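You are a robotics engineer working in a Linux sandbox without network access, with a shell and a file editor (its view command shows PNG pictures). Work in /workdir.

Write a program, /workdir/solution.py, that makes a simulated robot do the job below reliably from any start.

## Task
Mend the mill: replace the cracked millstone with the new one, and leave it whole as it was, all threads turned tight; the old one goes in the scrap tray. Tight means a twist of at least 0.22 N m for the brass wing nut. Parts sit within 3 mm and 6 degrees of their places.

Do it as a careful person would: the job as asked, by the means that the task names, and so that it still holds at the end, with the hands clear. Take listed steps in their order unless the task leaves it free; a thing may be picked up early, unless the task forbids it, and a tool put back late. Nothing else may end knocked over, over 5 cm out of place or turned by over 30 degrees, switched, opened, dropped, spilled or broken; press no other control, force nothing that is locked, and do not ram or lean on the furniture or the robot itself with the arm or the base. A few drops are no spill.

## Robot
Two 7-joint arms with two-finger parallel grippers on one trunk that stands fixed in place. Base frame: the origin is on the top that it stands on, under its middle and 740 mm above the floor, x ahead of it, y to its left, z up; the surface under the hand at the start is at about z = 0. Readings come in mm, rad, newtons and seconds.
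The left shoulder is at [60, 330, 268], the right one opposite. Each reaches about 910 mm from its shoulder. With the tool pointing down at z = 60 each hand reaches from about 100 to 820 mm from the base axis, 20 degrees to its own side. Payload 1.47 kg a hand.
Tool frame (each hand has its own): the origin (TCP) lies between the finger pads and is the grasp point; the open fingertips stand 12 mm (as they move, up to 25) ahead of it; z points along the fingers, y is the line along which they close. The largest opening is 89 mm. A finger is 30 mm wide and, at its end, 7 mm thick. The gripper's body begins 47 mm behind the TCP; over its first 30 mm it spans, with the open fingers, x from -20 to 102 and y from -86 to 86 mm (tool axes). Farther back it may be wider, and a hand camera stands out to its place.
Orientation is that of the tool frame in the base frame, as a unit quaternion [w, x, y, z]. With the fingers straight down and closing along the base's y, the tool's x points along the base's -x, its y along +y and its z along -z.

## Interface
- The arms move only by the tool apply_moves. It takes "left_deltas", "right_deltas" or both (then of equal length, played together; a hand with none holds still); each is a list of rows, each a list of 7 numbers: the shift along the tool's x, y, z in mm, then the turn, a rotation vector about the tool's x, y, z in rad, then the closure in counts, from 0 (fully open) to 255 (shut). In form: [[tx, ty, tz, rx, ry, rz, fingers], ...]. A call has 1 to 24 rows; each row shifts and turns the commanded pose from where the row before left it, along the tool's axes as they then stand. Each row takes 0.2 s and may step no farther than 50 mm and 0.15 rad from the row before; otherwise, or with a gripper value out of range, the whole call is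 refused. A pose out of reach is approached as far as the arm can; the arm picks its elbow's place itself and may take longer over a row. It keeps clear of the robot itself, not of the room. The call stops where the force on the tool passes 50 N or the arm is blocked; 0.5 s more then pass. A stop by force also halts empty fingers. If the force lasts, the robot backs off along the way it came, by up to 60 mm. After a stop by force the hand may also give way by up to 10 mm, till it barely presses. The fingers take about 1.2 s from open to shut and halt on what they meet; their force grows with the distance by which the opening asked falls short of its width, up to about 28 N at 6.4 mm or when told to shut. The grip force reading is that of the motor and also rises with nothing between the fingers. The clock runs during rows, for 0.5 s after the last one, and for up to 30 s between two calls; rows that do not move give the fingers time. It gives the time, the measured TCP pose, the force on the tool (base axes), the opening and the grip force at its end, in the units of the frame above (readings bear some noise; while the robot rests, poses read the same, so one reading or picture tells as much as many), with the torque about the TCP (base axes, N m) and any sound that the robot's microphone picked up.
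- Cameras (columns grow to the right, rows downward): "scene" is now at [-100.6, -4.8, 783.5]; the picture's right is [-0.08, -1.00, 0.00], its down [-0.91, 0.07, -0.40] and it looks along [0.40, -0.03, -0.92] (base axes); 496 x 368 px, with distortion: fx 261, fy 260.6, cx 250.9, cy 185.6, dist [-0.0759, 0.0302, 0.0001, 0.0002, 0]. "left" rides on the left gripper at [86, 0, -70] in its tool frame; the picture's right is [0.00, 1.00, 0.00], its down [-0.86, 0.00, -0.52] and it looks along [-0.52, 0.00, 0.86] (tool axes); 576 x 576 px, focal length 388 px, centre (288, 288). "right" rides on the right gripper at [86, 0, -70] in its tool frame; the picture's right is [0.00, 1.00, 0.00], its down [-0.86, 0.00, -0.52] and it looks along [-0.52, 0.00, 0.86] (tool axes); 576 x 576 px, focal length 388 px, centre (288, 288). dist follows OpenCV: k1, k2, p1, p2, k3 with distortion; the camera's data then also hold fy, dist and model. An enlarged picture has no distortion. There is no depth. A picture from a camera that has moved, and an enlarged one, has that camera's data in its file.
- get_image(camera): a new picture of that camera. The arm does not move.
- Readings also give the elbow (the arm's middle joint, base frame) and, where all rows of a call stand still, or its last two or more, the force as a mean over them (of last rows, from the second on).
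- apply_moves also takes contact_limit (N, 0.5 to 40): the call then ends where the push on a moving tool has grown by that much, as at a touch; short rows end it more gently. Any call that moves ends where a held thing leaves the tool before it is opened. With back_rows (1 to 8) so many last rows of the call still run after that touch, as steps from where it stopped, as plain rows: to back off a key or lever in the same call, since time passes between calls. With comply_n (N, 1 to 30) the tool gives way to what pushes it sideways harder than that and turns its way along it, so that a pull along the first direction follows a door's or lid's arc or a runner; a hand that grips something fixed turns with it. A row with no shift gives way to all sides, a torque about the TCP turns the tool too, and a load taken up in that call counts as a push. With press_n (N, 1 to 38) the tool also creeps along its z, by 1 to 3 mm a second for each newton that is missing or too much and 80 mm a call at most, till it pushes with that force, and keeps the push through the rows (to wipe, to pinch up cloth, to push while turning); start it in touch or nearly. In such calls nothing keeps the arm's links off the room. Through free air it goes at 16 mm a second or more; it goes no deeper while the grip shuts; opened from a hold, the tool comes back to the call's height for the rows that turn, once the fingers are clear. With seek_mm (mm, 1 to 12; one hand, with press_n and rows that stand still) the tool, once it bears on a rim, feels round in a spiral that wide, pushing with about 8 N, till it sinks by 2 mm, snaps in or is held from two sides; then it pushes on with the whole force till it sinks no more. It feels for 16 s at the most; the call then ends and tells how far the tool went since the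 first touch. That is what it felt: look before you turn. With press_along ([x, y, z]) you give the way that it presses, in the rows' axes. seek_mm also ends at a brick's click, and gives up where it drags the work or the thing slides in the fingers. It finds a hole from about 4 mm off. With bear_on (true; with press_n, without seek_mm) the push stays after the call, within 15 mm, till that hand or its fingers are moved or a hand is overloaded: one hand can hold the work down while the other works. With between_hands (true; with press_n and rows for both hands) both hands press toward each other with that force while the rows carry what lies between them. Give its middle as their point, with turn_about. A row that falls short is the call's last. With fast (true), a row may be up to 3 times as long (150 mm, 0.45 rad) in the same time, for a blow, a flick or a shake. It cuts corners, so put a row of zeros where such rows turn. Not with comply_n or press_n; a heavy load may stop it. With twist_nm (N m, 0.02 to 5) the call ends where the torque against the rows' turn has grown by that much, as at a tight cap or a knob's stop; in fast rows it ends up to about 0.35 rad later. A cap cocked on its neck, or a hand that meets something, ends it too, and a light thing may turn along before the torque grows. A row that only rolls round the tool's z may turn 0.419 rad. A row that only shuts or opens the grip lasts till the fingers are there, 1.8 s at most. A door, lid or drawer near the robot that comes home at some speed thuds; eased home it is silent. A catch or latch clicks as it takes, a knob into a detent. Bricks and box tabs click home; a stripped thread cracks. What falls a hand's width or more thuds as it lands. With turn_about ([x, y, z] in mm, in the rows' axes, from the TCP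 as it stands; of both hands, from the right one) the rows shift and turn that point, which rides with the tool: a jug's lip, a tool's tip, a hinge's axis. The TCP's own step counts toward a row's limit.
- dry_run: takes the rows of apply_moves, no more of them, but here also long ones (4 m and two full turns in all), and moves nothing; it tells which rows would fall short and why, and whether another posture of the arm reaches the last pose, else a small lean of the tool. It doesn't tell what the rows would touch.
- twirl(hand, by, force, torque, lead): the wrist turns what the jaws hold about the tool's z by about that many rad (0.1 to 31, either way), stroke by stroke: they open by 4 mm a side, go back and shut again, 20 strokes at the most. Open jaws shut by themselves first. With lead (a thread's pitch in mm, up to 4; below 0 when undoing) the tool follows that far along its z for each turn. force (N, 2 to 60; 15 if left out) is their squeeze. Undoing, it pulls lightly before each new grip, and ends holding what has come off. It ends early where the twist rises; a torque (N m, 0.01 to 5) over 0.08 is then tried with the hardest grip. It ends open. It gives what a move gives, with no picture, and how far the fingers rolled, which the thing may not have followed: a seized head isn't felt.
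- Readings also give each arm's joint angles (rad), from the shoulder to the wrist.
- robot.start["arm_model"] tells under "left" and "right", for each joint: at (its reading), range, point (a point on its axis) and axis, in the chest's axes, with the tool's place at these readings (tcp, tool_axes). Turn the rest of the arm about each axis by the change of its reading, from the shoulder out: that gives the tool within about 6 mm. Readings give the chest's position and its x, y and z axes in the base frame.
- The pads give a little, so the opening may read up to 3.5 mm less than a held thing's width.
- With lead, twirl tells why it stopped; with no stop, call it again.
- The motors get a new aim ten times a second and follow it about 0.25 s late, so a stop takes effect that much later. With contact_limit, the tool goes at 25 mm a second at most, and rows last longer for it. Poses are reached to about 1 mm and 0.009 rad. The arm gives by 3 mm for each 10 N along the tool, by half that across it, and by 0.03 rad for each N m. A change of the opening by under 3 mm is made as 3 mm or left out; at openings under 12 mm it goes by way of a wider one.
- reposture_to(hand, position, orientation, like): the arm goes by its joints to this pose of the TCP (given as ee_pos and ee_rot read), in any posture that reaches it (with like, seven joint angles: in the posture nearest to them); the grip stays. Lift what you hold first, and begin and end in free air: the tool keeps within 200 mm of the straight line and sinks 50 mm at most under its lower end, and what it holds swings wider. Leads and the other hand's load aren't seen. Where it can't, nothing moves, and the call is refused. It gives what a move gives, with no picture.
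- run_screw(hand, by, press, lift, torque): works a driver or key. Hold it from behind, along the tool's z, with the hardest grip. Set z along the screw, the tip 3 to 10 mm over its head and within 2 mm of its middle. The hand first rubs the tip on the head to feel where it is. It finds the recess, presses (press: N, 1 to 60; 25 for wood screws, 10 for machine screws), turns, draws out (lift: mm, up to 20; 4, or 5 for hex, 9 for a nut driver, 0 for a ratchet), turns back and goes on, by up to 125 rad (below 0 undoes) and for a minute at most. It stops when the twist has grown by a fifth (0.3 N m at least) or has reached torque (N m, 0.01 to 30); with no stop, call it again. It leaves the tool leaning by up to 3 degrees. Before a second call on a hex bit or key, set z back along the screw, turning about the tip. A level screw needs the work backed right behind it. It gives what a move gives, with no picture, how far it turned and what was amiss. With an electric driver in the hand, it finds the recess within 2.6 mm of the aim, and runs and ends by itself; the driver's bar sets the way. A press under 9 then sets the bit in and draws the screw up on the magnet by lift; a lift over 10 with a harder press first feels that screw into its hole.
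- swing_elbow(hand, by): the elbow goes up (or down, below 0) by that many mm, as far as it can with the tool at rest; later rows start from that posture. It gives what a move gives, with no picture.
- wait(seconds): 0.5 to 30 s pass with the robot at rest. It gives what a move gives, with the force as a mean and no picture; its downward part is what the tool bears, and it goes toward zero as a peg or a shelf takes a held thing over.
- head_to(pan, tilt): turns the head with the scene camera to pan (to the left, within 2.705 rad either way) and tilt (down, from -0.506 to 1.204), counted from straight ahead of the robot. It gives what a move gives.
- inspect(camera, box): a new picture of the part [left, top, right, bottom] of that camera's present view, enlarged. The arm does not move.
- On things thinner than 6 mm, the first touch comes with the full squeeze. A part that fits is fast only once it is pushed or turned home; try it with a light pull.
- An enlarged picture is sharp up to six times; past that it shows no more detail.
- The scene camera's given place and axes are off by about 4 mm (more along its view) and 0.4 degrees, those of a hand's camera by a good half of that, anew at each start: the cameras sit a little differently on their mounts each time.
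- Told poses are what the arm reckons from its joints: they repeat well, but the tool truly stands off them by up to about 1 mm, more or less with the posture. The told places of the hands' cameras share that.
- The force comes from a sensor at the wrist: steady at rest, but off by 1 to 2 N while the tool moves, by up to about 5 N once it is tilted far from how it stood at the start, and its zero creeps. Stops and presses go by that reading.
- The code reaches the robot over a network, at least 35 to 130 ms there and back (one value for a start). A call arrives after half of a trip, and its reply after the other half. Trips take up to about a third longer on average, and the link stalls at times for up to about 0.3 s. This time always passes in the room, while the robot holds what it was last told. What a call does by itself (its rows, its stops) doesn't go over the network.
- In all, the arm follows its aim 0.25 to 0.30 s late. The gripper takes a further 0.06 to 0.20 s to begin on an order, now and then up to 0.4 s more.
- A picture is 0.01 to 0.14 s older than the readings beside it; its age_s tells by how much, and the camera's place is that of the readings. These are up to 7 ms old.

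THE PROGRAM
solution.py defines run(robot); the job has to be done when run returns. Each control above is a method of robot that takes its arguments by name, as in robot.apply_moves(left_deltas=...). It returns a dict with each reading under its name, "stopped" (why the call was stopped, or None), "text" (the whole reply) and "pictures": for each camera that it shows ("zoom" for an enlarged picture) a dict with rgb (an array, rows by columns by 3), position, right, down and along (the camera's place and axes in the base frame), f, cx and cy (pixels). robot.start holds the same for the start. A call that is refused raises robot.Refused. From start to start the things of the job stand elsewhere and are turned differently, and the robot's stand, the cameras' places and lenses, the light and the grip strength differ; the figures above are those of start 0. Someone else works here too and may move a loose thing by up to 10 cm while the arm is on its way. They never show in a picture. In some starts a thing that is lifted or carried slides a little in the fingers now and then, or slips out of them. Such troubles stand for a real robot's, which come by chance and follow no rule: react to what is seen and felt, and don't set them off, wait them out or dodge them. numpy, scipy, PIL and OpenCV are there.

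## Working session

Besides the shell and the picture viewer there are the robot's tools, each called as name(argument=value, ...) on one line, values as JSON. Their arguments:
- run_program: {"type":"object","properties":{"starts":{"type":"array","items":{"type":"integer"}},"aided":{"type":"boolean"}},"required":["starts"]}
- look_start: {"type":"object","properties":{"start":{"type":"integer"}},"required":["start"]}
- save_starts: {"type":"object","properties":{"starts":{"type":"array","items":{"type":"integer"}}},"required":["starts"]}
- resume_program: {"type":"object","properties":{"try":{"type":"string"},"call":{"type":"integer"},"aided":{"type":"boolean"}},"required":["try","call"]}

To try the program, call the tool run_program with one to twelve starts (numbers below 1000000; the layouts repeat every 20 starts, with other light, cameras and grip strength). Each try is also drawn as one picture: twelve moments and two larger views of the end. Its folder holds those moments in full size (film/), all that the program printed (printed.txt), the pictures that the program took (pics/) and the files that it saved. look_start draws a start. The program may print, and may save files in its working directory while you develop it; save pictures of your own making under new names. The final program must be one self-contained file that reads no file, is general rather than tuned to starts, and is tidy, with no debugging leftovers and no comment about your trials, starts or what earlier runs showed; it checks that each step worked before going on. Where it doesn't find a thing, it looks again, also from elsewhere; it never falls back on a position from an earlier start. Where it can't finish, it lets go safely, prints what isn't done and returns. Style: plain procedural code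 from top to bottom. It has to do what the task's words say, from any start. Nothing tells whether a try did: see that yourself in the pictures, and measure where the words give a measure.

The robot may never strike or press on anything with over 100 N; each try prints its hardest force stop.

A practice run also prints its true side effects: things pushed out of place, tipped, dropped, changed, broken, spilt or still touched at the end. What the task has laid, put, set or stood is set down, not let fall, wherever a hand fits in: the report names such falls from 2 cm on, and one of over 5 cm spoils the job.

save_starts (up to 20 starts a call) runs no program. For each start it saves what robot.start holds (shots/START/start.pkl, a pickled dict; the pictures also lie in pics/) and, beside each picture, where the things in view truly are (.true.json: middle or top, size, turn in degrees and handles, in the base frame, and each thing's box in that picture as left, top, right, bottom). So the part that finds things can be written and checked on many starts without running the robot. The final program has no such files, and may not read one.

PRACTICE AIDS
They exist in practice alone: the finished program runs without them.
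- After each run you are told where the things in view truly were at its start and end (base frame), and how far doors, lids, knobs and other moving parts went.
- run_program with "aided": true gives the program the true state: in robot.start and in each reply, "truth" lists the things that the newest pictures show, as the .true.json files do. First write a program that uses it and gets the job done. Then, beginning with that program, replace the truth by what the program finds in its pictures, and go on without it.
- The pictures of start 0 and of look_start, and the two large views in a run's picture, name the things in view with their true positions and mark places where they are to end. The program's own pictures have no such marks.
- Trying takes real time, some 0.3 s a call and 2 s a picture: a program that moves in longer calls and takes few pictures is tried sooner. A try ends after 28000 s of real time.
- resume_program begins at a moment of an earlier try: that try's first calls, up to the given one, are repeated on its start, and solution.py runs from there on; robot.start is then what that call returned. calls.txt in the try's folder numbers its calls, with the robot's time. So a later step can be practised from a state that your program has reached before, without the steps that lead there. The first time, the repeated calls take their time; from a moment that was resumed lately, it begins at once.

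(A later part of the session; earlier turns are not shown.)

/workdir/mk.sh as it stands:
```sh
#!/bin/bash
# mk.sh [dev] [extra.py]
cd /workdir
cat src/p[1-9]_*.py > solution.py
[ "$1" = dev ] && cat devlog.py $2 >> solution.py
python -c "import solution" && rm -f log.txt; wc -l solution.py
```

resume_program(try="037_start88", call=300, aided=true)

```text
start 88: the program ran to its end; ended at 560 s after 39 calls; force stops 1, the hardest at 55 N; side effects: none; picture: runs/047_start88/film.png
truly, at the start (base frame, mm): new millstone middle [217.0, -140.0, 24.0], turned -99.0 degrees; mill crank middle [280.0, 55.0, 109.0], turned -90.0 degrees; mill hopper middle [280.0, 60.0, 124.0], turned -90.0 degrees; brass wing nut middle [280.0, 60.0, 155.0], turned -90.0 degrees; cracked millstone middle [280.0, 60.0, 80.0], turned -90.0 degrees; scrap tray top [250.0, 270.0, 4.0], turned -90.0 degrees; corn mill leaflet middle [524.0, -51.0, 133.0], turned -79.0 degrees; scrap tray middle [250.0, 270.0, 11.0], turned -90.0 degrees; canning jar middle [650.0, 460.0, 84.0], turned -76.0 degrees
truly, at the end (base frame, mm): new millstone middle [281.0, 60.0, 80.0], turned -91.0 degrees; mill crank middle [268.0, 54.0, 116.0], turned -87.0 degrees; mill hopper middle [281.0, 61.0, 124.0], turned -90.0 degrees; brass wing nut middle [280.0, 60.0, 155.0], turned -119.0 degrees; cracked millstone middle [249.0, 270.0, 28.0], turned -90.0 degrees; scrap tray top [250.0, 270.0, 4.0], turned -90.0 degrees; corn mill leaflet middle [524.0, -51.0, 133.0], turned -79.0 degrees; scrap tray middle [250.0, 270.0, 11.0], turned -90.0 degrees
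```

```bash
cd /workdir && cat runs/047_start88/log.txt | sed 's/j \[.*//' | cut -c1-330 | tail -32
```

```text
  522 #232    roll -3 False tool (280.8 60.5 170.6) yaw 48.5 wr -74 w 16.3 F [-2.1, -1.2, -0.1] Tz 0.00 
  524 #234    roll -3 False tool (280.8 60.5 170.6) yaw 45.4 wr -76 w 16.3 F [0.2, -0.1, -0.3] Tz 0.00 
  526 #236    roll -3 False tool (280.8 60.5 170.6) yaw 42.6 wr -79 w 15.9 F [-0.1, 0.0, -0.2] Tz -0.08 
  528 #238    roll -3 False tool (280.7 60.4 170.6) yaw 40.1 wr -81 w 15.9 F [-0.6, -0.7, -0.1] Tz 0.28 
  530 #240    roll -3 False tool (280.6 60.4 170.6) yaw 38.1 wr -83 w 16.6 F [-1.4, -0.5, 0.0] Tz 0.80 
  534 #243    at [-0.3  0.1  0.1] tool (280.3 60.5 240.6) yaw 36.6 wr -84 w 51.1 F [0.1, -0.2, -0.2] Tz 0.00 
  534 #244 TRUTH cocked [('crank', [269.0, 54.0, 118.0], -87.0, 3), ('hopper', [281.0, 61.0, 124.0], -90.0, 0), ('nut', [280.0, 60.0, 155.0], -120.0, 0), ('new stone', [281.0, 60.0, 80.0], -91.0, 0)] tool (280.3 60.5 240.6) yaw 36.6 wr -84 w 51.1 F [0.1, -0.2, -0.2] Tz 0.00 
  538 #246    at [ 0.6  0.1 -0.2] tool (270.1 7.5 203.4) yaw -267.4 wr -28 w 40.3 F [-0.1, 0.1, 0.0] Tz 0.00 
  540 #247    at [-0.8 -0.2  0.1] tool (268.7 7.2 192.5) yaw -267.4 wr -28 w 40.3 F [0.1, 0.2, -0.1] Tz 0.00 
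  540 #248 TRUTH above [('crank', [269.0, 54.0, 118.0], -87.0, 3), ('hopper', [281.0, 61.0, 124.0], -90.0, 0), ('nut', [280.0, 60.0, 155.0], -120.0, 0), ('new stone', [281.0, 60.0, 80.0], -91.0, 0)] tool (268.7 7.2 192.5) yaw -267.4 wr -28 w 40.3 F [0.1, 0.2, -0.1] Tz 0.00 
  544 #249    feel [269.5   7.4 112.4] 7  tool (271.0 7.3 112.8) yaw -266.9 wr -29 w 40.3 F [-0.1, -0.1, 0.2] Tz 0.00 
  544 #250 TRUTH round [('crank', [269.0, 54.0, 118.0], -87.0, 3), ('hopper', [281.0, 61.0, 124.0], -90.0, 0), ('nut', [280.0, 60.0, 155.0], -120.0, 0), ('new stone', [281.0, 60.0, 80.0], -91.0, 0)] tool (271.0 7.3 112.8) yaw -266.9 wr -29 w 40.3 F [-0.1, -0.1, 0.2] Tz 0.00 
  546 #252 TRUTH closed [('crank', [269.0, 54.0, 117.0], -87.0, 3), ('hopper', [281.0, 61.0, 124.0], -90.0, 0), ('nut', [280.0, 60.0, 155.0], -120.0, 0), ('new stone', [281.0, 60.0, 80.0], -91.0, 0)] tool (269.5 8.0 112.1) yaw -267.2 wr -30 w 12.6 F [-4.9, 0.9, 2.4] Tz -0.34 
  547 #253    feel [277.5   8.  112.1] 35  tool (270.1 8.5 111.5) yaw -267.5 wr -31 w 12.6 F [-21.5, 4.5, 7.9] Tz -0.23 
  547 #254 TRUTH push [('crank', [269.0, 54.0, 117.0], -87.0, 3), ('hopper', [281.0, 61.0, 124.0], -90.0, 0), ('nut', [280.0, 60.0, 155.0], -120.0, 0), ('new stone', [281.0, 60.0, 80.0], -91.0, 0)] tool (270.1 8.5 111.5) yaw -267.5 wr -31 w 12.6 F [-21.5, 4.5, 7.9] Tz -0.23 
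  549 #255    feel [278.1   8.5 111.5] 35  tool (270.4 8.3 111.0) yaw -267.7 wr -32 w 11.8 F [-37.4, 4.1, 8.9] Tz -0.07 
  549 #256 TRUTH push [('crank', [269.0, 54.0, 116.0], -87.0, 3), ('hopper', [281.0, 61.0, 124.0], -90.0, 0), ('nut', [280.0, 60.0, 155.0], -120.0, 0), ('new stone', [281.0, 60.0, 80.0], -91.0, 0)] tool (270.4 8.3 111.0) yaw -267.7 wr -32 w 11.8 F [-37.4, 4.1, 8.9] Tz -0.07 
  549 #257       STOP stopped in row 5 (left hand): the force on the tool passed its limit at 55 N (the readings are from after the stop); the commanded pose is now the mea
  551 #257    feel [278.4   8.3 111. ] 35 hit tool (270.4 8.2 110.4) yaw -267.5 wr -33 w 11.8 F [-1.1, 0.2, -0.1] Tz 0.41 
  551 #258 TRUTH push [('crank', [268.0, 54.0, 116.0], -87.0, 3), ('hopper', [281.0, 61.0, 124.0], -90.0, 0), ('nut', [280.0, 60.0, 155.0], -120.0, 0), ('new stone', [281.0, 60.0, 80.0], -91.0, 0)] tool (270.4 8.2 110.4) yaw -267.5 wr -33 w 11.8 F [-1.1, 0.2, -0.1] Tz 0.41 
  552 #259    feel [270.4   8.2 118.4] 35  tool (271.7 4.8 121.5) yaw -267.6 wr -32 w 0.0 F [-0.6, -1.1, 2.2] Tz -0.01 
  552 #260 TRUTH lift [('crank', [268.0, 54.0, 115.0], -86.0, 1), ('hopper', [281.0, 61.0, 124.0], -90.0, 0), ('nut', [280.0, 60.0, 155.0], -119.0, 0), ('new stone', [281.0, 60.0, 80.0], -91.0, 0)] tool (271.7 4.8 121.5) yaw -267.6 wr -32 w 0.0 F [-0.6, -1.1, 2.2] Tz -0.01 
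  552 #261       STOP stopped in row 1 (left hand): the held thing left the tool; the commanded pose is now the measured one
  553 #261    feel [271.7   4.8 129.5] 35 hit tool (270.6 7.7 118.3) yaw -268.0 wr -33 w 0.0 F [0.0, -0.3, 0.1] Tz 0.00 
  553 #262 TRUTH lift [('crank', [268.0, 54.0, 116.0], -87.0, 3), ('hopper', [281.0, 61.0, 124.0], -90.0, 0), ('nut', [280.0, 60.0, 155.0], -119.0, 0), ('new stone', [281.0, 60.0, 80.0], -91.0, 0)] tool (270.6 7.7 118.3) yaw -268.0 wr -33 w 0.0 F [0.0, -0.3, 0.1] Tz 0.00 
  555 #263    feel [278.6   7.7 118.3] 35  tool (278.8 8.1 118.4) yaw -268.0 wr -34 w 0.0 F [-0.3, 0.1, -0.1] Tz 0.00 
  555 #264 TRUTH push [('crank', [268.0, 54.0, 116.0], -87.0, 3), ('hopper', [281.0, 61.0, 124.0], -90.0, 0), ('nut', [280.0, 60.0, 155.0], -119.0, 0), ('new stone', [281.0, 60.0, 80.0], -91.0, 0)] tool (278.8 8.1 118.4) yaw -268.0 wr -34 w 0.0 F [-0.3, 0.1, -0.1] Tz 0.00 
  556 #265    feel [286.8   8.1 118.4] 35  tool (286.5 7.5 118.1) yaw -268.0 wr -35 w 0.0 F [-0.2, 0.1, 0.0] Tz 0.00 
  556 #266 TRUTH push [('crank', [268.0, 54.0, 116.0], -87.0, 3), ('hopper', [281.0, 61.0, 124.0], -90.0, 0), ('nut', [280.0, 60.0, 155.0], -119.0, 0), ('new stone', [281.0, 60.0, 80.0], -91.0, 0)] tool (286.5 7.5 118.1) yaw -268.0 wr -35 w 0.0 F [-0.2, 0.1, 0.0] Tz 0.00 
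  558 #268 TRUTH open [('crank', [268.0, 54.0, 116.0], -87.0, 3), ('hopper', [281.0, 61.0, 124.0], -90.0, 0), ('nut', [280.0, 60.0, 155.0], -119.0, 0), ('new stone', [281.0, 60.0, 80.0], -91.0, 0)] tool (286.4 7.5 118.9) yaw -268.0 wr -35 w 40.0 F [0.1, 0.2, -0.1] Tz 0.00 
  560 #269    at [-0.4 -0.2  0.1] tool (286.0 7.3 209.0) yaw -268.0 wr -33 w 40.0 F [0.1, 0.1, -0.2] Tz 0.00 
  560 #270 TRUTH end [('crank', [268.0, 54.0, 116.0], -87.0, 3), ('hopper', [281.0, 61.0, 124.0], -90.0, 0), ('nut', [280.0, 60.0, 155.0], -119.0, 0), ('new stone', [281.0, 60.0, 80.0], -91.0, 0)] tool (286.0 7.3 209.0) yaw -268.0 wr -33 w 40.0 F [0.1, 0.1, -0.2] Tz 0.00 
```

```bash
cd /workdir; ./mk.sh dev; cat sl.sh
```

```text
1588 solution.py
#!/bin/bash
# short log
grep -v "   at \|text:\|feel\|tumble\|!! take\|roll \|   mill \|   load" /workdir/runs/$1/log.txt | sed -E 's/ F \[.*//' | cut -c1-160
```

run_program(starts=[84,103,106,107,113,116,117,118,119,104,108,112], aided=true)

```text
start 84: the program ran to its end; ended at 541 s after 335 calls; force stops 1, the hardest at 56 N; side effects: none; picture: runs/048_start84/film.png
truly, at the start (base frame, mm): new millstone middle [120.0, -153.0, 24.0], turned 51.0 degrees; mill crank middle [330.0, 55.0, 109.0], turned -90.0 degrees; mill hopper middle [330.0, 60.0, 124.0], turned -90.0 degrees; brass wing nut middle [330.0, 60.0, 155.0], turned -90.0 degrees; cracked millstone middle [330.0, 60.0, 80.0], turned -90.0 degrees; scrap tray top [300.0, 270.0, 4.0], turned -90.0 degrees; scrap tray middle [300.0, 270.0, 11.0], turned -90.0 degrees
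truly, at the end (base frame, mm): new millstone middle [330.0, 60.0, 80.0], turned -31.0 degrees; mill crank middle [330.0, 54.0, 109.0], turned -90.0 degrees; mill hopper middle [331.0, 60.0, 124.0], turned -90.0 degrees; brass wing nut middle [330.0, 60.0, 155.0], turned -113.0 degrees; cracked millstone middle [300.0, 270.0, 28.0], turned -90.0 degrees; scrap tray top [300.0, 270.0, 4.0], turned -90.0 degrees; canning jar middle [520.0, 660.0, 63.0], turned -104.0 degrees
Trying again: the nut does not turn.
The mill is mended and the cracked stone is in the scrap tray.
real 1032 cpu 25

start 103: the program ran to its end; ended at 587 s after 359 calls; force stops 1, the hardest at 57 N; side effects: none; picture: runs/048_start103/film.png
truly, at the start (base frame, mm): new millstone middle [435.0, -110.0, 24.0], turned -159.0 degrees; mill crank middle [330.0, 55.0, 109.0], turned -90.0 degrees; mill hopper middle [330.0, 60.0, 124.0], turned -90.0 degrees; brass wing nut middle [330.0, 60.0, 155.0], turned -90.0 degrees; cracked millstone middle [330.0, 60.0, 80.0], turned -90.0 degrees; scrap tray top [300.0, 270.0, 4.0], turned -90.0 degrees; scrap tray middle [300.0, 270.0, 11.0], turned -90.0 degrees
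truly, at the end (base frame, mm): new millstone middle [330.0, 60.0, 80.0], turned -90.0 degrees; mill crank middle [330.0, 54.0, 109.0], turned -91.0 degrees; mill hopper middle [330.0, 59.0, 124.0], turned -90.0 degrees; brass wing nut middle [330.0, 60.0, 155.0], turned -132.0 degrees; cracked millstone middle [300.0, 270.0, 28.0], turned -90.0 degrees; scrap tray top [300.0, 270.0, 4.0], turned -90.0 degrees; canning jar middle [520.0, 660.0, 63.0], turned -104.0 degrees; corn mill leaflet middle [637.0, -221.0, 133.0], turned -91.0 degrees
Trying again: the nut does not turn.
The mill is mended and the cracked stone is in the scrap tray.
real 1125 cpu 30

start 106: the program ran to its end; ended at 588 s after 378 calls; force stops 0; side effects: none; picture: runs/048_start106/film.png
truly, at the start (base frame, mm): new millstone middle [60.0, -151.0, 24.0], turned -64.0 degrees; mill crank middle [230.0, -95.0, 109.0], turned -90.0 degrees; mill hopper middle [230.0, -90.0, 124.0], turned -90.0 degrees; brass wing nut middle [230.0, -90.0, 155.0], turned -90.0 degrees; cracked millstone middle [230.0, -90.0, 80.0], turned -90.0 degrees; scrap tray top [200.0, 120.0, 4.0], turned -90.0 degrees; corn mill leaflet middle [448.0, -326.0, 133.0], turned -88.0 degrees; scrap tray middle [200.0, 120.0, 11.0], turned -90.0 degrees; canning jar middle [540.0, -690.0, 63.0], turned -104.0 degrees; canning jar middle [600.0, 310.0, 84.0], turned -76.0 degrees
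truly, at the end (base frame, mm): new millstone middle [230.0, -90.0, 80.0], turned 30.0 degrees; mill crank middle [230.0, -96.0, 109.0], turned -91.0 degrees; mill hopper middle [231.0, -90.0, 124.0], turned -90.0 degrees; brass wing nut middle [230.0, -90.0, 155.0], turned -114.0 degrees; cracked millstone middle [200.0, 119.0, 28.0], turned -90.0 degrees; scrap tray top [200.0, 120.0, 4.0], turned -90.0 degrees; corn mill leaflet middle [448.0, -326.0, 133.0], turned -88.0 degrees; canning jar middle [600.0, 310.0, 84.0], turned -76.0 degrees; canning jar middle [420.0, 510.0, 63.0], turned -104.0 degrees; canning jar middle [560.0, 430.0, 63.0], turned -90.0 degrees
Trying again: the nut slipped out of the fingers.
The mill is mended and the cracked stone is in the scrap tray.
real 1114 cpu 36

start 107: the program ran to its end; ended at 542 s after 319 calls; force stops 0; side effects: none; picture: runs/048_start107/film.png
truly, at the start (base frame, mm): new millstone middle [345.0, -196.0, 24.0], turned 8.0 degrees; mill crank middle [330.0, 5.0, 109.0], turned -90.0 degrees; mill hopper middle [330.0, 10.0, 124.0], turned -90.0 degrees; brass wing nut middle [330.0, 10.0, 155.0], turned -90.0 degrees; cracked millstone middle [330.0, 10.0, 80.0], turned -90.0 degrees; scrap tray top [300.0, 220.0, 4.0], turned -90.0 degrees; scrap tray middle [300.0, 220.0, 11.0], turned -90.0 degrees; corn mill leaflet middle [610.0, -275.0, 133.0], turned -105.0 degrees
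truly, at the end (base frame, mm): new millstone middle [330.0, 10.0, 80.0], turned 29.0 degrees; mill crank middle [330.0, 4.0, 109.0], turned -90.0 degrees; mill hopper middle [329.0, 10.0, 124.0], turned -90.0 degrees; brass wing nut middle [330.0, 10.0, 155.0], turned -117.0 degrees; cracked millstone middle [299.0, 220.0, 28.0], turned -90.0 degrees; scrap tray top [300.0, 220.0, 4.0], turned -90.0 degrees; corn mill leaflet middle [610.0, -275.0, 133.0], turned -105.0 degrees; canning jar middle [520.0, 610.0, 63.0], turned -104.0 degrees
The mill is mended and the cracked stone is in the scrap tray.
real 1063 cpu 25

start 113: the program ran to its end; ended at 524 s after 324 calls; force stops 0; side effects: none; picture: runs/048_start113/film.png
truly, at the start (base frame, mm): new millstone middle [190.0, -270.0, 24.0], turned -7.0 degrees; mill crank middle [330.0, -45.0, 109.0], turned -90.0 degrees; mill hopper middle [330.0, -40.0, 124.0], turned -90.0 degrees; brass wing nut middle [330.0, -40.0, 155.0], turned -90.0 degrees; cracked millstone middle [330.0, -40.0, 80.0], turned -90.0 degrees; scrap tray top [300.0, 170.0, 4.0], turned -90.0 degrees; corn mill leaflet middle [536.0, -301.0, 133.0], turned -103.0 degrees; scrap tray middle [300.0, 170.0, 11.0], turned -90.0 degrees
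truly, at the end (base frame, mm): new millstone middle [329.0, -40.0, 80.0], turned -89.0 degrees; mill crank middle [329.0, -46.0, 109.0], turned -91.0 degrees; mill hopper middle [330.0, -40.0, 124.0], turned -90.0 degrees; brass wing nut middle [330.0, -40.0, 155.0], turned -122.0 degrees; cracked millstone middle [300.0, 167.0, 28.0], turned -91.0 degrees; scrap tray top [300.0, 170.0, 4.0], turned -90.0 degrees; corn mill leaflet middle [536.0, -301.0, 133.0], turned -103.0 degrees; canning jar middle [520.0, 560.0, 63.0], turned -104.0 degrees
The mill is mended and the cracked stone is in the scrap tray.
real 1046 cpu 25

start 116: the program ran to its end; ended at 593 s after 334 calls; force stops 0; side effects: none; picture: runs/048_start116/film.png
truly, at the start (base frame, mm): new millstone middle [256.0, -226.0, 24.0], turned -9.0 degrees; mill crank middle [280.0, 5.0, 109.0], turned -90.0 degrees; mill hopper middle [280.0, 10.0, 124.0], turned -90.0 degrees; brass wing nut middle [280.0, 10.0, 155.0], turned -90.0 degrees; cracked millstone middle [280.0, 10.0, 80.0], turned -90.0 degrees; scrap tray top [250.0, 220.0, 4.0], turned -90.0 degrees; corn mill leaflet middle [551.0, -235.0, 133.0], turned -108.0 degrees
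truly, at the end (base frame, mm): new millstone middle [279.0, 10.0, 80.0], turned 30.0 degrees; mill crank middle [279.0, 5.0, 109.0], turned -89.0 degrees; mill hopper middle [280.0, 11.0, 124.0], turned -89.0 degrees; brass wing nut middle [280.0, 10.0, 155.0], turned -115.0 degrees; cracked millstone middle [249.0, 218.0, 28.0], turned -90.0 degrees; scrap tray top [250.0, 220.0, 4.0], turned -90.0 degrees; corn mill leaflet middle [551.0, -235.0, 133.0], turned -108.0 degrees; canning jar middle [470.0, 610.0, 63.0], turned -104.0 degrees; canning jar middle [650.0, 410.0, 84.0], turned -76.0 degrees; canning jar middle [610.0, 530.0, 63.0], turned -90.0 degrees
Trying again: the hopper does not go down onto its seat.
The mill is mended and the cracked stone is in the scrap tray.
real 1188 cpu 25

start 117: the program ran to its end; ended at 524 s after 321 calls; force stops 0; side effects: none; picture: runs/048_start117/film.png
truly, at the start (base frame, mm): new millstone middle [341.0, -200.0, 24.0], turned 102.0 degrees; mill crank middle [280.0, 55.0, 109.0], turned -90.0 degrees; mill hopper middle [280.0, 60.0, 124.0], turned -90.0 degrees; brass wing nut middle [280.0, 60.0, 155.0], turned -90.0 degrees; cracked millstone middle [280.0, 60.0, 80.0], turned -90.0 degrees; scrap tray top [250.0, 270.0, 4.0], turned -90.0 degrees; corn mill leaflet middle [532.0, -239.0, 133.0], turned -90.0 degrees; scrap tray middle [250.0, 270.0, 11.0], turned -90.0 degrees; canning jar middle [650.0, 460.0, 84.0], turned -76.0 degrees
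truly, at the end (base frame, mm): new millstone middle [281.0, 60.0, 80.0], turned 149.0 degrees; mill crank middle [281.0, 54.0, 109.0], turned -92.0 degrees; mill hopper middle [280.0, 59.0, 124.0], turned -90.0 degrees; brass wing nut middle [280.0, 60.0, 155.0], turned -118.0 degrees; cracked millstone middle [250.0, 270.0, 28.0], turned -90.0 degrees; scrap tray top [250.0, 270.0, 4.0], turned -90.0 degrees; corn mill leaflet middle [532.0, -239.0, 133.0], turned -90.0 degrees; canning jar middle [470.0, 660.0, 63.0], turned -104.0 degrees; canning jar middle [650.0, 460.0, 84.0], turned -76.0 degrees; canning jar middle [610.0, 580.0, 63.0], turned -90.0 degrees
The mill is mended and the cracked stone is in the scrap tray.
real 1027 cpu 26

start 118: the program ran to its end; ended at 552 s after 318 calls; force stops 0; side effects: none; picture: runs/048_start118/film.png
truly, at the start (base frame, mm): new millstone middle [162.0, -253.0, 24.0], turned 96.0 degrees; mill crank middle [280.0, -45.0, 109.0], turned -90.0 degrees; mill hopper middle [280.0, -40.0, 124.0], turned -90.0 degrees; brass wing nut middle [280.0, -40.0, 155.0], turned -90.0 degrees; cracked millstone middle [280.0, -40.0, 80.0], turned -90.0 degrees; scrap tray top [250.0, 170.0, 4.0], turned -90.0 degrees; corn mill leaflet middle [572.0, -250.0, 133.0], turned -87.0 degrees; scrap tray middle [250.0, 170.0, 11.0], turned -90.0 degrees
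truly, at the end (base frame, mm): new millstone middle [280.0, -40.0, 80.0], turned 29.0 degrees; mill crank middle [280.0, -46.0, 109.0], turned -91.0 degrees; mill hopper middle [280.0, -40.0, 124.0], turned -90.0 degrees; brass wing nut middle [280.0, -40.0, 155.0], turned -114.0 degrees; cracked millstone middle [249.0, 171.0, 28.0], turned -90.0 degrees; scrap tray top [250.0, 170.0, 4.0], turned -90.0 degrees; canning jar middle [470.0, 560.0, 63.0], turned -104.0 degrees; corn mill leaflet middle [572.0, -250.0, 133.0], turned -87.0 degrees; canning jar middle [650.0, 360.0, 84.0], turned -76.0 degrees; canning jar middle [610.0, 480.0, 63.0], turned -90.0 degrees
The mill is mended and the cracked stone is in the scrap tray.
real 1053 cpu 24

start 119: the program ran to its end; ended at 529 s after 315 calls; force stops 0; side effects: none; picture: runs/048_start119/film.png
truly, at the start (base frame, mm): new millstone middle [365.0, -197.0, 24.0], turned 117.0 degrees; mill crank middle [280.0, -45.0, 109.0], turned -90.0 degrees; mill hopper middle [280.0, -40.0, 124.0], turned -90.0 degrees; brass wing nut middle [280.0, -40.0, 155.0], turned -90.0 degrees; cracked millstone middle [280.0, -40.0, 80.0], turned -90.0 degrees; scrap tray top [250.0, 170.0, 4.0], turned -90.0 degrees; scrap tray middle [250.0, 170.0, 11.0], turned -90.0 degrees; corn mill leaflet middle [570.0, -334.0, 133.0], turned -84.0 degrees
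truly, at the end (base frame, mm): new millstone middle [280.0, -39.0, 80.0], turned -150.0 degrees; mill crank middle [281.0, -45.0, 109.0], turned -90.0 degrees; mill hopper middle [280.0, -39.0, 124.0], turned -90.0 degrees; brass wing nut middle [280.0, -40.0, 155.0], turned -117.0 degrees; cracked millstone middle [250.0, 170.0, 28.0], turned -90.0 degrees; scrap tray top [250.0, 170.0, 4.0], turned -90.0 degrees; corn mill leaflet middle [570.0, -334.0, 133.0], turned -84.0 degrees; canning jar middle [470.0, 560.0, 63.0], turned -104.0 degrees; canning jar middle [650.0, 360.0, 84.0], turned -76.0 degrees; canning jar middle [610.0, 480.0, 63.0], turned -90.0 degrees
The mill is mended and the cracked stone is in the scrap tray.
real 1015 cpu 26

start 104: the program ran to its end; ended at 540 s after 331 calls; force stops 0; side effects: none; picture: runs/048_start104/film.png
truly, at the start (base frame, mm): new millstone middle [120.0, -153.0, 24.0], turned 51.0 degrees; mill crank middle [330.0, 55.0, 109.0], turned -90.0 degrees; mill hopper middle [330.0, 60.0, 124.0], turned -90.0 degrees; brass wing nut middle [330.0, 60.0, 155.0], turned -90.0 degrees; cracked millstone middle [330.0, 60.0, 80.0], turned -90.0 degrees; scrap tray top [300.0, 270.0, 4.0], turned -90.0 degrees; scrap tray middle [300.0, 270.0, 11.0], turned -90.0 degrees; corn mill leaflet middle [629.0, -147.0, 133.0], turned -90.0 degrees
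truly, at the end (base frame, mm): new millstone middle [329.0, 60.0, 80.0], turned -30.0 degrees; mill crank middle [330.0, 55.0, 109.0], turned -88.0 degrees; mill hopper middle [330.0, 60.0, 124.0], turned -83.0 degrees; brass wing nut middle [330.0, 60.0, 155.0], turned -111.0 degrees; cracked millstone middle [300.0, 270.0, 28.0], turned -90.0 degrees; scrap tray top [300.0, 270.0, 4.0], turned -90.0 degrees; canning jar middle [520.0, 660.0, 63.0], turned -104.0 degrees
The mill is mended and the cracked stone is in the scrap tray.
real 1042 cpu 27

start 108: the program ran to its end; ended at 526 s after 320 calls; force stops 0; side effects: none; picture: runs/048_start108/film.png
truly, at the start (base frame, mm): new millstone middle [217.0, -140.0, 24.0], turned -99.0 degrees; mill crank middle [280.0, 55.0, 109.0], turned -90.0 degrees; mill hopper middle [280.0, 60.0, 124.0], turned -90.0 degrees; brass wing nut middle [280.0, 60.0, 155.0], turned -90.0 degrees; cracked millstone middle [280.0, 60.0, 80.0], turned -90.0 degrees; scrap tray top [250.0, 270.0, 4.0], turned -90.0 degrees; corn mill leaflet middle [524.0, -51.0, 133.0], turned -79.0 degrees; scrap tray middle [250.0, 270.0, 11.0], turned -90.0 degrees; canning jar middle [650.0, 460.0, 84.0], turned -76.0 degrees
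truly, at the end (base frame, mm): new millstone middle [279.0, 60.0, 80.0], turned -90.0 degrees; mill crank middle [292.0, 54.0, 115.0], turned -87.0 degrees; mill hopper middle [279.0, 60.0, 124.0], turned -90.0 degrees; brass wing nut middle [280.0, 60.0, 156.0], turned -118.0 degrees; cracked millstone middle [250.0, 270.0, 28.0], turned -90.0 degrees; scrap tray top [250.0, 270.0, 4.0], turned -90.0 degrees; canning jar middle [470.0, 660.0, 63.0], turned -104.0 degrees; canning jar middle [650.0, 460.0, 84.0], turned -76.0 degrees; canning jar middle [610.0, 580.0, 63.0], turned -90.0 degrees
Stopped: the crank does not sit as it did. Not done: check the work.
real 1009 cpu 21

start 112: the program ran to its end; ended at 812 s after 466 calls; force stops 0; side effects: none; picture: runs/048_start112/film.png
truly, at the start (base frame, mm): new millstone middle [156.0, -191.0, 24.0], turned -54.0 degrees; mill crank middle [280.0, 5.0, 109.0], turned -90.0 degrees; mill hopper middle [280.0, 10.0, 124.0], turned -90.0 degrees; brass wing nut middle [280.0, 10.0, 155.0], turned -90.0 degrees; cracked millstone middle [280.0, 10.0, 80.0], turned -90.0 degrees; scrap tray top [250.0, 220.0, 4.0], turned -90.0 degrees; corn mill leaflet middle [570.0, -246.0, 133.0], turned -96.0 degrees; scrap tray middle [250.0, 220.0, 11.0], turned -90.0 degrees
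truly, at the end (base frame, mm): new millstone middle [280.0, 10.0, 80.0], turned 29.0 degrees; mill crank middle [280.0, 4.0, 109.0], turned -90.0 degrees; mill hopper middle [280.0, 11.0, 124.0], turned -90.0 degrees; brass wing nut middle [280.0, 10.0, 155.0], turned -118.0 degrees; cracked millstone middle [252.0, 221.0, 28.0], turned -90.0 degrees; scrap tray top [250.0, 220.0, 4.0], turned -90.0 degrees; corn mill leaflet middle [570.0, -246.0, 133.0], turned -96.0 degrees; canning jar middle [470.0, 610.0, 63.0], turned -104.0 degrees; canning jar middle [650.0, 410.0, 84.0], turned -76.0 degrees; canning jar middle [610.0, 530.0, 63.0], turned -90.0 degrees
Trying again: neither hand can get at the new stone.
The mill is mended and the cracked stone is in the scrap tray.
real 1428 cpu 73
```

```bash
cd /workdir; sed 's/j \[.*//' runs/048_start108/log.txt | cut -c1-200 | tail -75
```

```text
  332 #202    at [-0.   0.1  0.1] tool (280.7 61.0 211.2) yaw -162.2 wr 67 w 53.1 F [-0.4, 0.0, -0.3] Tz 0.00 
  334 #203    at [ 0.3 -0.1 -0.2] tool (281.0 60.8 206.9) yaw -162.2 wr 67 w 53.1 F [-0.2, 0.3, -0.5] Tz 0.00 
  334 #204    at [ 0.1 -0.1  0.1] tool (280.8 60.8 204.7) yaw -162.2 wr 67 w 53.1 F [-0.1, 0.0, -0.7] Tz -0.01 
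  336 #205    feel [280.7  60.9 195.1] 4  tool (281.3 60.6 195.5) yaw -162.2 wr 67 w 53.1 F [0.0, 0.3, -0.6] Tz 0.00 
  339 #206    feel [281.3  60.6 144.1] 12  tool (281.1 60.9 144.9) yaw -162.2 wr 67 w 53.1 F [-0.4, 1.1, 2.8] Tz -0.01 
  342 #208    at [ 0.4 -0.4  0.1] tool (281.6 60.3 214.1) yaw -162.2 wr 67 w 80.7 F [-0.7, 0.2, 0.0] Tz -0.01 
  342 #209    conv hopper 1 (281.1 60.7 104.2) yaw 1.2 tilt 0.2 a 0.77 k 0.98 True err [0.1 0.6 0.2] true yaw 0 tilt 0
  342 #209 LETGO hopper
  342 #210    best [410.3 318.8  27. ] yaw -149 wrist_at 33 lean 0 tilt 180 (16.7, 40)
  347 #211    at [-0.9  0.6 -0.8] tool (409.4 319.4 134.2) yaw -148.9 wr 40 w 40.5 F [-0.5, 0.3, 0.0] Tz 0.00 
  347 #212    conv nut 1 (410.3 318.8 0.0) yaw 121.0 tilt 0.0 a 0.69 k 0.67 True err [ 0.3 -0.2 -0.5] true yaw 121 tilt 0
  348 #213    at [0.3 0.8 0. ] tool (410.6 319.6 72.0) yaw -148.4 wr 37 w 40.5 F [-0.6, 0.4, -0.4] Tz 0.00 
  351 #214    feel [410.3 318.8  27. ] 7  tool (410.3 317.5 26.5) yaw -149.4 wr 30 w 40.5 F [0.0, 0.3, 0.0] Tz 0.00 
  351 #215    conv nut 1 (410.4 318.6 0.0) yaw 122.1 tilt 0.0 a 0.71 k 0.82 True err [ 0.4 -0.4 -0.5] true yaw 121 tilt 0
  352 #216    feel [410.4 318.6  27. ] 7  tool (411.3 318.4 27.8) yaw -147.7 wr 32 w 40.5 F [-0.6, 0.1, 0.0] Tz 0.00 
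  354 #217    closed nut tool (410.7 319.0 27.7) yaw -147.7 wr 32 w 16.8 F [-0.5, 0.7, -0.3] Tz 0.00 
  355 #218    at [-0.1  0.1 -0.1] tool (410.6 319.1 57.6) yaw -147.7 wr 36 w 16.8 F [0.1, 0.3, -0.6] Tz -0.01 
  355 #218 TAKEN nut left
  355 #219    best [280.7  60.3 201.7] yaw -270 wrist_at -39 lean 0 tilt 180 
  363 #221    at [-0.6 -0.4  0.5] tool (280.1 59.9 202.2) yaw -269.7 wr -32 w 16.8 F [0.0, 0.2, -0.2] Tz 0.00 
  363 #222    mill (280.3 60.9 0.0) yaw 0.3 tilt 0.0
  363 #222    conv nut 1 (280.3 61.8 174.3) yaw 0.1 tilt 1.4 a 0.72 k 0.83 True err [ 0.3  1.  -0.2] true yaw -1 tilt 0
  363 #222    load nut [-2.  -0.1 27.9] 1.1 -89.7
  364 #223    at [ 0.3 -0.1  0.5] tool (280.3 58.3 198.4) yaw -269.7 wr -32 w 16.8 F [-0.4, 0.5, -0.4] Tz -0.01 
  365 #224    at [-0.2 -0.  -0.2] tool (279.8 58.4 193.7) yaw -269.7 wr -32 w 16.8 F [-0.1, 0.7, -0.4] Tz -0.01 
  366 #225    at [-0.1  0.2  0.3] tool (279.9 58.6 191.7) yaw -269.7 wr -32 w 16.8 F [-0.1, 0.2, -0.6] Tz 0.00 
  368 #226    feel [280.   58.4 181.9] 4  tool (280.1 58.6 181.1) yaw -269.7 wr -32 w 16.8 F [-0.7, 0.3, 0.0] Tz 0.00 
  369 #227    feel [280.1  58.6 177.9] 4 hit tool (279.7 58.6 179.3) yaw -269.7 wr -32 w 16.8 F [-0.9, 0.9, -0.1] Tz 0.00 
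  372 #229    at [-0.2  0.3  0.4] tool (280.1 58.5 249.7) yaw -269.7 wr -32 w 44.9 F [-0.2, 0.2, 0.1] Tz -0.01 
  372 #230    conv nut 1 (280.1 60.9 151.3) yaw 1.5 tilt 0.2 a 0.64 k 0.61 True err [ 0.   0.9 -0.2] true yaw 0 tilt 0
  372 #230 LETGO nut
  372 #231    best [280.   60.8 178.3] yaw -268 wrist_at -38 lean -0 tilt 180 (16.7, 40)
  374 #232    at [ 0.3 -0.2 -0.6] tool (280.3 60.6 252.7) yaw -268.7 wr -32 w 40.0 F [-0.1, 0.5, -0.2] Tz -0.01 
  374 #233    conv nut 1 (280.0 60.5 151.9) yaw 1.6 tilt 0.4 a 0.66 k 0.49 True err [-0.   0.5  0.4] true yaw 0 tilt 0
  375 #234    at [ 0.5 -0.1 -0.3] tool (280.3 60.0 223.6) yaw -268.2 wr -31 w 40.0 F [0.1, 0.1, 0.1] Tz 0.00 
  377 #235    feel [280.   60.4 178.9] 7  tool (278.8 60.1 178.6) yaw -268.2 wr -31 w 40.0 F [-0.3, 0.1, 0.1] Tz 0.00 
  377 #236    conv nut 1 (280.4 60.7 151.4) yaw 1.4 tilt 0.2 a 0.74 k 0.69 True err [ 0.4  0.7 -0.1] true yaw 0 tilt 0
  378 #237    feel [280.4  60.6 178.4] 7  tool (281.3 60.5 179.1) yaw -268.7 wr -33 w 40.0 F [-0.6, 0.6, -0.1] Tz 0.00 
  380 #238    closed nut tool (279.9 60.4 178.7) yaw -268.7 wr -33 w 16.8 F [-3.2, 0.2, 0.3] Tz 0.00 
  387 #242    at [ 0.6 -0.3 -0.4] tool (280.9 60.6 177.8) yaw -151.3 wr 79 w 52.0 F [-0.1, 0.3, 0.4] Tz 0.00 
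  388 #243    closed nut tool (280.8 60.7 177.8) yaw -151.0 wr 79 w 16.8 F [-0.8, 1.1, 0.3] Tz 0.01 
  397 #247    at [ 0.3 -0.4  0.3] tool (280.6 60.5 177.9) yaw -145.1 wr 84 w 52.0 F [-0.3, 0.0, -0.1] Tz -0.01 
  398 #248    closed nut tool (280.5 60.7 177.8) yaw -145.1 wr 84 w 16.8 F [-0.5, 0.7, -0.2] Tz -0.01 
  406 #252    at [-0.1  0.5  0.4] tool (280.2 61.4 177.4) yaw -143.5 wr 85 w 52.0 F [0.1, -0.2, 0.1] Tz 0.00 
  408 #253    closed nut tool (280.1 60.4 177.6) yaw -143.6 wr 85 w 16.8 F [1.2, -1.7, 0.1] Tz 0.00 
  416 #257    at [-0.4 -0.3  0.1] tool (279.9 60.6 176.5) yaw -144.4 wr 85 w 52.0 F [0.2, 0.0, -0.3] Tz -0.01 
  418 #258    closed nut tool (280.0 60.5 176.5) yaw -144.4 wr 85 w 16.8 F [0.4, -0.3, -0.6] Tz 0.00 
  426 #262    at [0.4 0.6 0.2] tool (280.7 61.5 175.9) yaw -144.0 wr 85 w 52.0 F [0.2, 0.6, -0.1] Tz 0.00 
  428 #263    closed nut tool (280.9 61.1 175.9) yaw -144.0 wr 85 w 16.8 F [1.4, -1.1, -0.2] Tz -0.01 
  436 #267    at [ 0.1  0.2 -0.1] tool (280.4 61.1 175.0) yaw -144.4 wr 85 w 52.0 F [0.2, 0.1, 0.0] Tz -0.01 
  438 #268    closed nut tool (280.4 60.8 175.0) yaw -144.4 wr 85 w 16.8 F [1.1, -0.4, -0.1] Tz -0.02 
  446 #272    at [ 0.1 -0.   0.4] tool (280.4 60.9 174.9) yaw -144.3 wr 85 w 52.0 F [0.1, 0.3, -0.2] Tz -0.01 
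  447 #273    closed nut tool (280.4 60.8 174.9) yaw -144.3 wr 85 w 16.8 F [0.2, -0.2, 0.1] Tz 0.00 
  455 #277    at [ 0.1 -0.2 -0.6] tool (280.4 60.7 173.3) yaw -144.1 wr 85 w 52.0 F [0.3, 0.0, -0.4] Tz -0.01 
  457 #278    closed nut tool (280.3 60.9 173.3) yaw -144.1 wr 85 w 16.8 F [-0.7, 1.1, 0.0] Tz 0.00 
  466 #282    at [-0.2  0.6 -0.4] tool (280.1 61.5 172.8) yaw -144.4 wr 84 w 52.0 F [0.3, -0.2, 0.0] Tz 0.00 
  467 #283    closed nut tool (280.4 61.1 172.9) yaw -144.6 wr 84 w 16.8 F [1.3, -1.6, 0.2] Tz -0.01 
  476 #287    at [-0.1  0.2 -0. ] tool (280.2 61.1 172.6) yaw -143.4 wr 85 w 52.0 F [0.0, 0.0, 0.3] Tz -0.01 
  478 #288    closed nut tool (280.2 60.9 173.0) yaw -143.4 wr 85 w 16.8 F [1.3, -1.4, -0.1] Tz 0.00 
  486 #292    at [ 0.1 -0.1  0.4] tool (280.4 60.8 172.4) yaw -142.9 wr 86 w 52.0 F [0.0, 0.0, -0.3] Tz -0.01 
  487 #293    closed nut tool (280.5 60.7 172.3) yaw -142.9 wr 86 w 16.8 F [0.6, -0.7, -0.1] Tz 0.00 
  496 #297    at [-0.3  0.5  0.5] tool (280.0 61.4 171.9) yaw -144.3 wr 84 w 52.0 F [0.2, -0.3, 0.4] Tz -0.01 
  498 #298    closed nut tool (280.4 60.8 171.8) yaw -144.3 wr 84 w 16.8 F [0.0, 0.0, 0.5] Tz -0.01 
  498 #299       STOP stopped in row 12 (left hand): the torque grew by the amount asked; the commanded pose is now the measured one
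  501 #299    roll -179 True tool (279.8 60.5 171.1) yaw 50.4 wr -73 w 16.3 F [-0.3, -0.5, 0.3] Tz -0.14 
  501 #300    roll -3 False tool (279.8 60.6 171.1) yaw 47.9 wr -76 w 16.3 F [0.6, 0.3, 0.5] Tz -0.03 
  503 #302    roll -3 False tool (279.9 60.6 171.1) yaw 44.7 wr -79 w 16.1 F [0.5, 0.1, 0.0] Tz -0.02 
  505 #304    roll -3 False tool (279.8 60.5 171.1) yaw 42.5 wr -81 w 16.1 F [-0.6, -0.1, 0.0] Tz 0.43 
  507 #306    roll -3 False tool (279.8 60.5 171.1) yaw 40.0 wr -83 w 16.8 F [-1.2, -0.1, 0.9] Tz 0.75 
  511 #309    at [0.3 0.  0. ] tool (280.1 60.5 241.1) yaw 38.9 wr -84 w 51.3 F [0.0, -0.2, 0.1] Tz 0.00 
  511 #310    conv nut 1 (280.3 60.9 143.4) yaw -27.4 tilt 0.3 a 0.66 k 0.44 True err [ 0.3  1.  -1.1] true yaw -28 tilt 0
  513 #312    at [-0.3 -0.2 -0.2] tool (280.0 60.7 249.8) yaw 38.9 wr -84 w 51.3 F [0.3, 0.0, -0.1] Tz -0.01 
  519 #316    at [ 0.5  0.4 -0.2] tool (280.8 61.3 249.8) yaw -170.6 wr 56 w 51.3 F [0.0, -0.1, 0.1] Tz -0.01 
  519 #317    conv crank 2 (281.7 62.5 79.8) yaw -0.8 tilt 0.5 a 0.17 k 0.42 False err [-10.4   3.4  -6.1] true yaw 3 tilt 4
  526 #320    at [-1.1 -0.3  0.5] tool (378.9 460.6 420.5) yaw -157.7 wr 16 w 51.3 F [0.2, -0.5, 0.2] Tz -0.01 
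```

```bash
cd /workdir && for s in 84 103; do echo == $s; grep -n -B14 -A8 "passed its limit" runs/048_start$s/log.txt | cut -c1-230; done
```

```text
== 84
198-  370 #235    conv nut 1 (331.1 62.8 144.9) yaw -0.4 tilt 0.9 a 0.67 k 0.57 True err [ 1.3  2.8 -6.6] true yaw 0 tilt 0
199-  371 #236    at [-0.4  0.7 -0.2] tool (331.7 63.0 216.7) yaw 89.5 wr -56 w 40.0 F [-0.2, -0.1, 0.5] Tz -0.02 j [ 0.1 -0.3  0.6  2.4  0.2  1.1]
200-  374 #237    feel [331.5  62.7 171.9] 7  tool (331.5 61.7 171.9) yaw 89.7 wr -54 w 40.0 F [0.0, 0.1, 0.4] Tz -0.02 j [ 0.1 -0.3  0.6  2.4  0.2  0.9]
201-  374 #238    conv nut 1 (330.9 64.3 146.3) yaw 0.2 tilt 0.8 a 0.61 k 0.77 True err [ 1.1  4.3 -5.2] true yaw 0 tilt 0
202-  375 #239    feel [331.3  64.3 173.3] 7  tool (331.0 64.4 173.0) yaw -269.8 wr -54 w 40.0 F [-0.1, 0.1, 0.2] Tz -0.02 j [ 0.1 -0.3  0.6  2.4  0.2  1. ]
203-  376 #240    at [0.3 0.1 0.4] tool (331.9 64.2 218.4) yaw -269.8 wr -55 w 40.0 F [-0.2, -0.1, 0.3] Tz -0.03 j [ 0.2 -0.3  0.6  2.3  0.2  1.1]
204-  376 #241    best [331.3  64.3 173.3] yaw -270 wrist_at -45 lean -0 tilt 179 (16.7, 40)
205-  378 #242    at [ 0.2  0.  -0.5] tool (331.5 64.3 247.8) yaw -269.8 wr -56 w 40.0 F [-0.1, 0.1, 0.2] Tz -0.03 j [ 0.2 -0.4  0.5  2.3  0.2  1.2]
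206-  378 #243    conv nut 1 (331.2 62.2 146.3) yaw 0.4 tilt 0.0 a 0.63 k 0.54 True err [ 1.2  2.2 -5.2] true yaw 0 tilt 0
207-  380 #244    at [-0.4  0.1 -0.1] tool (330.8 62.3 218.2) yaw -269.4 wr -55 w 40.0 F [-0.1, 0.0, 0.0] Tz -0.02 j [ 0.1 -0.3  0.6  2.4  0.2  1.1]
208-  382 #245    feel [331.2  62.2 173.3] 7  tool (330.4 62.7 172.7) yaw -269.9 wr -54 w 40.0 F [-0.4, 0.0, 0.2] Tz -0.02 j [ 0.1 -0.3  0.6  2.4  0.2  0.9]
209-  382 #246    conv nut 1 (331.1 62.6 148.0) yaw 0.9 tilt 0.2 a 0.63 k 0.82 True err [ 1.2  2.6 -3.5] true yaw 0 tilt 0
210-  383 #247    feel [331.2  62.6 175. ] 7  tool (332.0 62.4 175.8) yaw -269.1 wr -54 w 40.0 F [0.1, 0.0, 0.2] Tz -0.02 j [ 0.1 -0.3  0.6  2.4  0.2  0.9]
211-  385 #248    closed nut tool (330.6 62.2 175.1) yaw -268.8 wr -53 w 16.9 F [-3.6, 1.1, 2.0] Tz -0.04 j [ 0.1 -0.3  0.6  2.4  0.2  1. ]
212:  385 #249       STOP stopped in row 6 (left hand): the force on the tool passed its limit at 56 N (the readings are from after the stop); the commanded pose is now the mea
213-  387 #249    roll 159 True tool (308.8 53.0 173.6) yaw -169.6 wr 42 w 0.0 F [-6.7, 0.7, 0.1] Tz 0.03 j [-0.1 -0.4  0.9  2.4  0.4  1. ]
214-  387 #249    !! take Mishap the nut does not turn tool (308.8 53.0 173.6) yaw -169.6 wr 42 w 0.0 F [-6.7, 0.7, 0.1] Tz 0.03 j [-0.1 -0.4  0.9  2.4  0.4  1. ]
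215-  387 #249    !! take Mishap the nut does not turn tool (308.8 53.0 173.6) yaw -169.6 wr 42 w 0.0 F [-6.7, 0.7, 0.1] Tz 0.03 j [-0.1 -0.4  0.9  2.4  0.4  1. ]
216-  391 #251 RECOVER
217-  391 #252    best [331.2  62.6 175. ] yaw -89 wrist_at 135 lean 0 tilt 180 (16.7, 40)
218-  395 #253    at [ 0.6 -0.6  0.2] tool (331.8 62.0 250.2) yaw -89.4 wr 109 w 40.0 F [-0.2, -0.1, 0.1] Tz -0.02 j [-0.4 -0.6  1.   2.3  0.5  1.3]
219-  395 #254    conv nut 1 (331.5 61.2 144.1) yaw -2.8 tilt 0.2 a 0.50 k 0.39 True err [ 1.5  1.2 -7.4] true yaw -4 tilt 0
220-  397 #255    at [-0.2  0.6 -0.1] tool (331.1 61.8 216.0) yaw -92.8 wr 106 w 40.0 F [0.0, -0.1, 0.6] Tz -0.02 j [-0.4 -0.6  1.   2.3  0.5  1.2]
== 103
196-  368 #230    conv nut 1 (330.4 61.9 144.9) yaw 0.1 tilt 0.5 a 0.65 k 0.57 True err [ 0.5  1.8 -6.6] true yaw 1 tilt 0
197-  369 #231    at [ 0.3  0.1 -0.6] tool (331.3 61.6 216.3) yaw 89.8 wr -51 w 39.9 F [-0.1, 0.5, 0.1] Tz 0.01 j [ 0.4 -0.3  0.4  2.4  0.1  1.1]
198-  371 #232    feel [330.6  61.7 171.9] 7  tool (330.1 62.0 171.7) yaw -269.7 wr -50 w 39.9 F [0.2, 0.3, 0.3] Tz 0.01 j [ 0.4 -0.2  0.4  2.4  0.1  0.9]
199-  371 #233    conv nut 1 (329.8 63.3 146.2) yaw 1.2 tilt 0.5 a 0.62 k 0.80 True err [-0.1  3.3 -5.3] true yaw 1 tilt 0
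200-  372 #234    feel [330.1  63.3 173.2] 7  tool (331.0 62.9 174.2) yaw -269.0 wr -50 w 39.9 F [0.1, 0.2, 0.0] Tz 0.00 j [ 0.4 -0.2  0.4  2.4  0.1  0.9]
201-  374 #235    at [-0.7  0.8  0. ] tool (330.7 63.6 219.2) yaw -269.0 wr -50 w 39.9 F [0.0, 0.5, -0.1] Tz 0.00 j [ 0.4 -0.3  0.3  2.4  0.1  1.1]
202-  374 #236    best [330.1  63.3 173.2] yaw -269 wrist_at -44 lean -0 tilt 180 (16.7, 40)
203-  376 #237    at [ 0.7  0.1 -0.7] tool (330.8 63.4 247.5) yaw -269.0 wr -50 w 39.9 F [0.1, 0.3, 0.1] Tz 0.00 j [ 0.4 -0.3  0.3  2.3  0.1  1.2]
204-  376 #238    conv nut 1 (330.0 61.4 146.2) yaw 1.5 tilt 0.0 a 0.62 k 0.59 True err [ 0.   1.4 -5.3] true yaw 1 tilt 0
205-  377 #239    at [-0.3 -0.7 -0.1] tool (329.7 60.7 218.1) yaw -268.5 wr -49 w 39.9 F [0.0, 0.5, 0.0] Tz 0.01 j [ 0.4 -0.3  0.4  2.4  0.1  1.1]
206-  380 #240    feel [330.   61.4 173.2] 7  tool (329.4 61.4 173.4) yaw -268.5 wr -48 w 39.9 F [0.0, 0.5, 0.0] Tz 0.00 j [ 0.4 -0.2  0.4  2.4  0.1  0.9]
207-  380 #241    conv nut 1 (329.8 62.2 147.5) yaw 1.1 tilt 0.3 a 0.59 k 0.80 True err [-0.1  2.2 -4. ] true yaw 1 tilt 0
208-  381 #242    feel [329.9  62.2 174.5] 7  tool (330.6 62.0 175.0) yaw -268.5 wr -49 w 39.9 F [-0.1, 0.4, 0.0] Tz 0.01 j [ 0.4 -0.2  0.4  2.4  0.1  0.9]
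209-  382 #243    closed nut tool (330.1 62.0 174.9) yaw -268.5 wr -49 w 16.8 F [-2.0, 0.4, 0.1] Tz 0.01 j [ 0.4 -0.2  0.4  2.4  0.1  0.9]
210:  382 #244       STOP stopped in row 6 (left hand): the force on the tool passed its limit at 57 N (the readings are from after the stop); the commanded pose is now the mea
211-  384 #244    roll 154 True tool (309.5 51.4 174.0) yaw -167.3 wr 51 w 0.0 F [-4.5, -1.1, 0.7] Tz 0.01 j [ 0.2 -0.3  0.6  2.5  0.2  1. ]
212-  384 #244    !! take Mishap the nut does not turn tool (309.5 51.4 174.0) yaw -167.3 wr 51 w 0.0 F [-4.5, -1.1, 0.7] Tz 0.01 j [ 0.2 -0.3  0.6  2.5  0.2  1. ]
213-  384 #244    !! take Mishap the nut does not turn tool (309.5 51.4 174.0) yaw -167.3 wr 51 w 0.0 F [-4.5, -1.1, 0.7] Tz 0.01 j [ 0.2 -0.3  0.6  2.5  0.2  1. ]
214-  388 #246 RECOVER
215-  388 #247    best [329.9  62.2 174.5] yaw -89 wrist_at 136 lean 0 tilt 180 (16.7, 40)
216-  392 #248    at [-0.1 -0.1  0.7] tool (329.8 62.1 250.2) yaw -88.7 wr 121 w 39.9 F [-0.1, 0.3, 0.1] Tz 0.01 j [-0.  -0.4  0.7  2.3  0.3  1.2]
217-  392 #249    conv nut 1 (330.1 62.5 147.5) yaw 4.2 tilt 0.3 a 0.30 k 0.39 False err [ 0.1  2.4 -4. ] true yaw 28 tilt 0
218-  401 #252    at [ 0.4 -0.8 -0.3] tool (330.2 61.4 329.7) yaw 45.4 wr -92 w 39.9 F [-0.1, 0.6, 0.1] Tz 0.00 j [ 0.6 -0.3  0.1  2.1  0.   1.4]
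```

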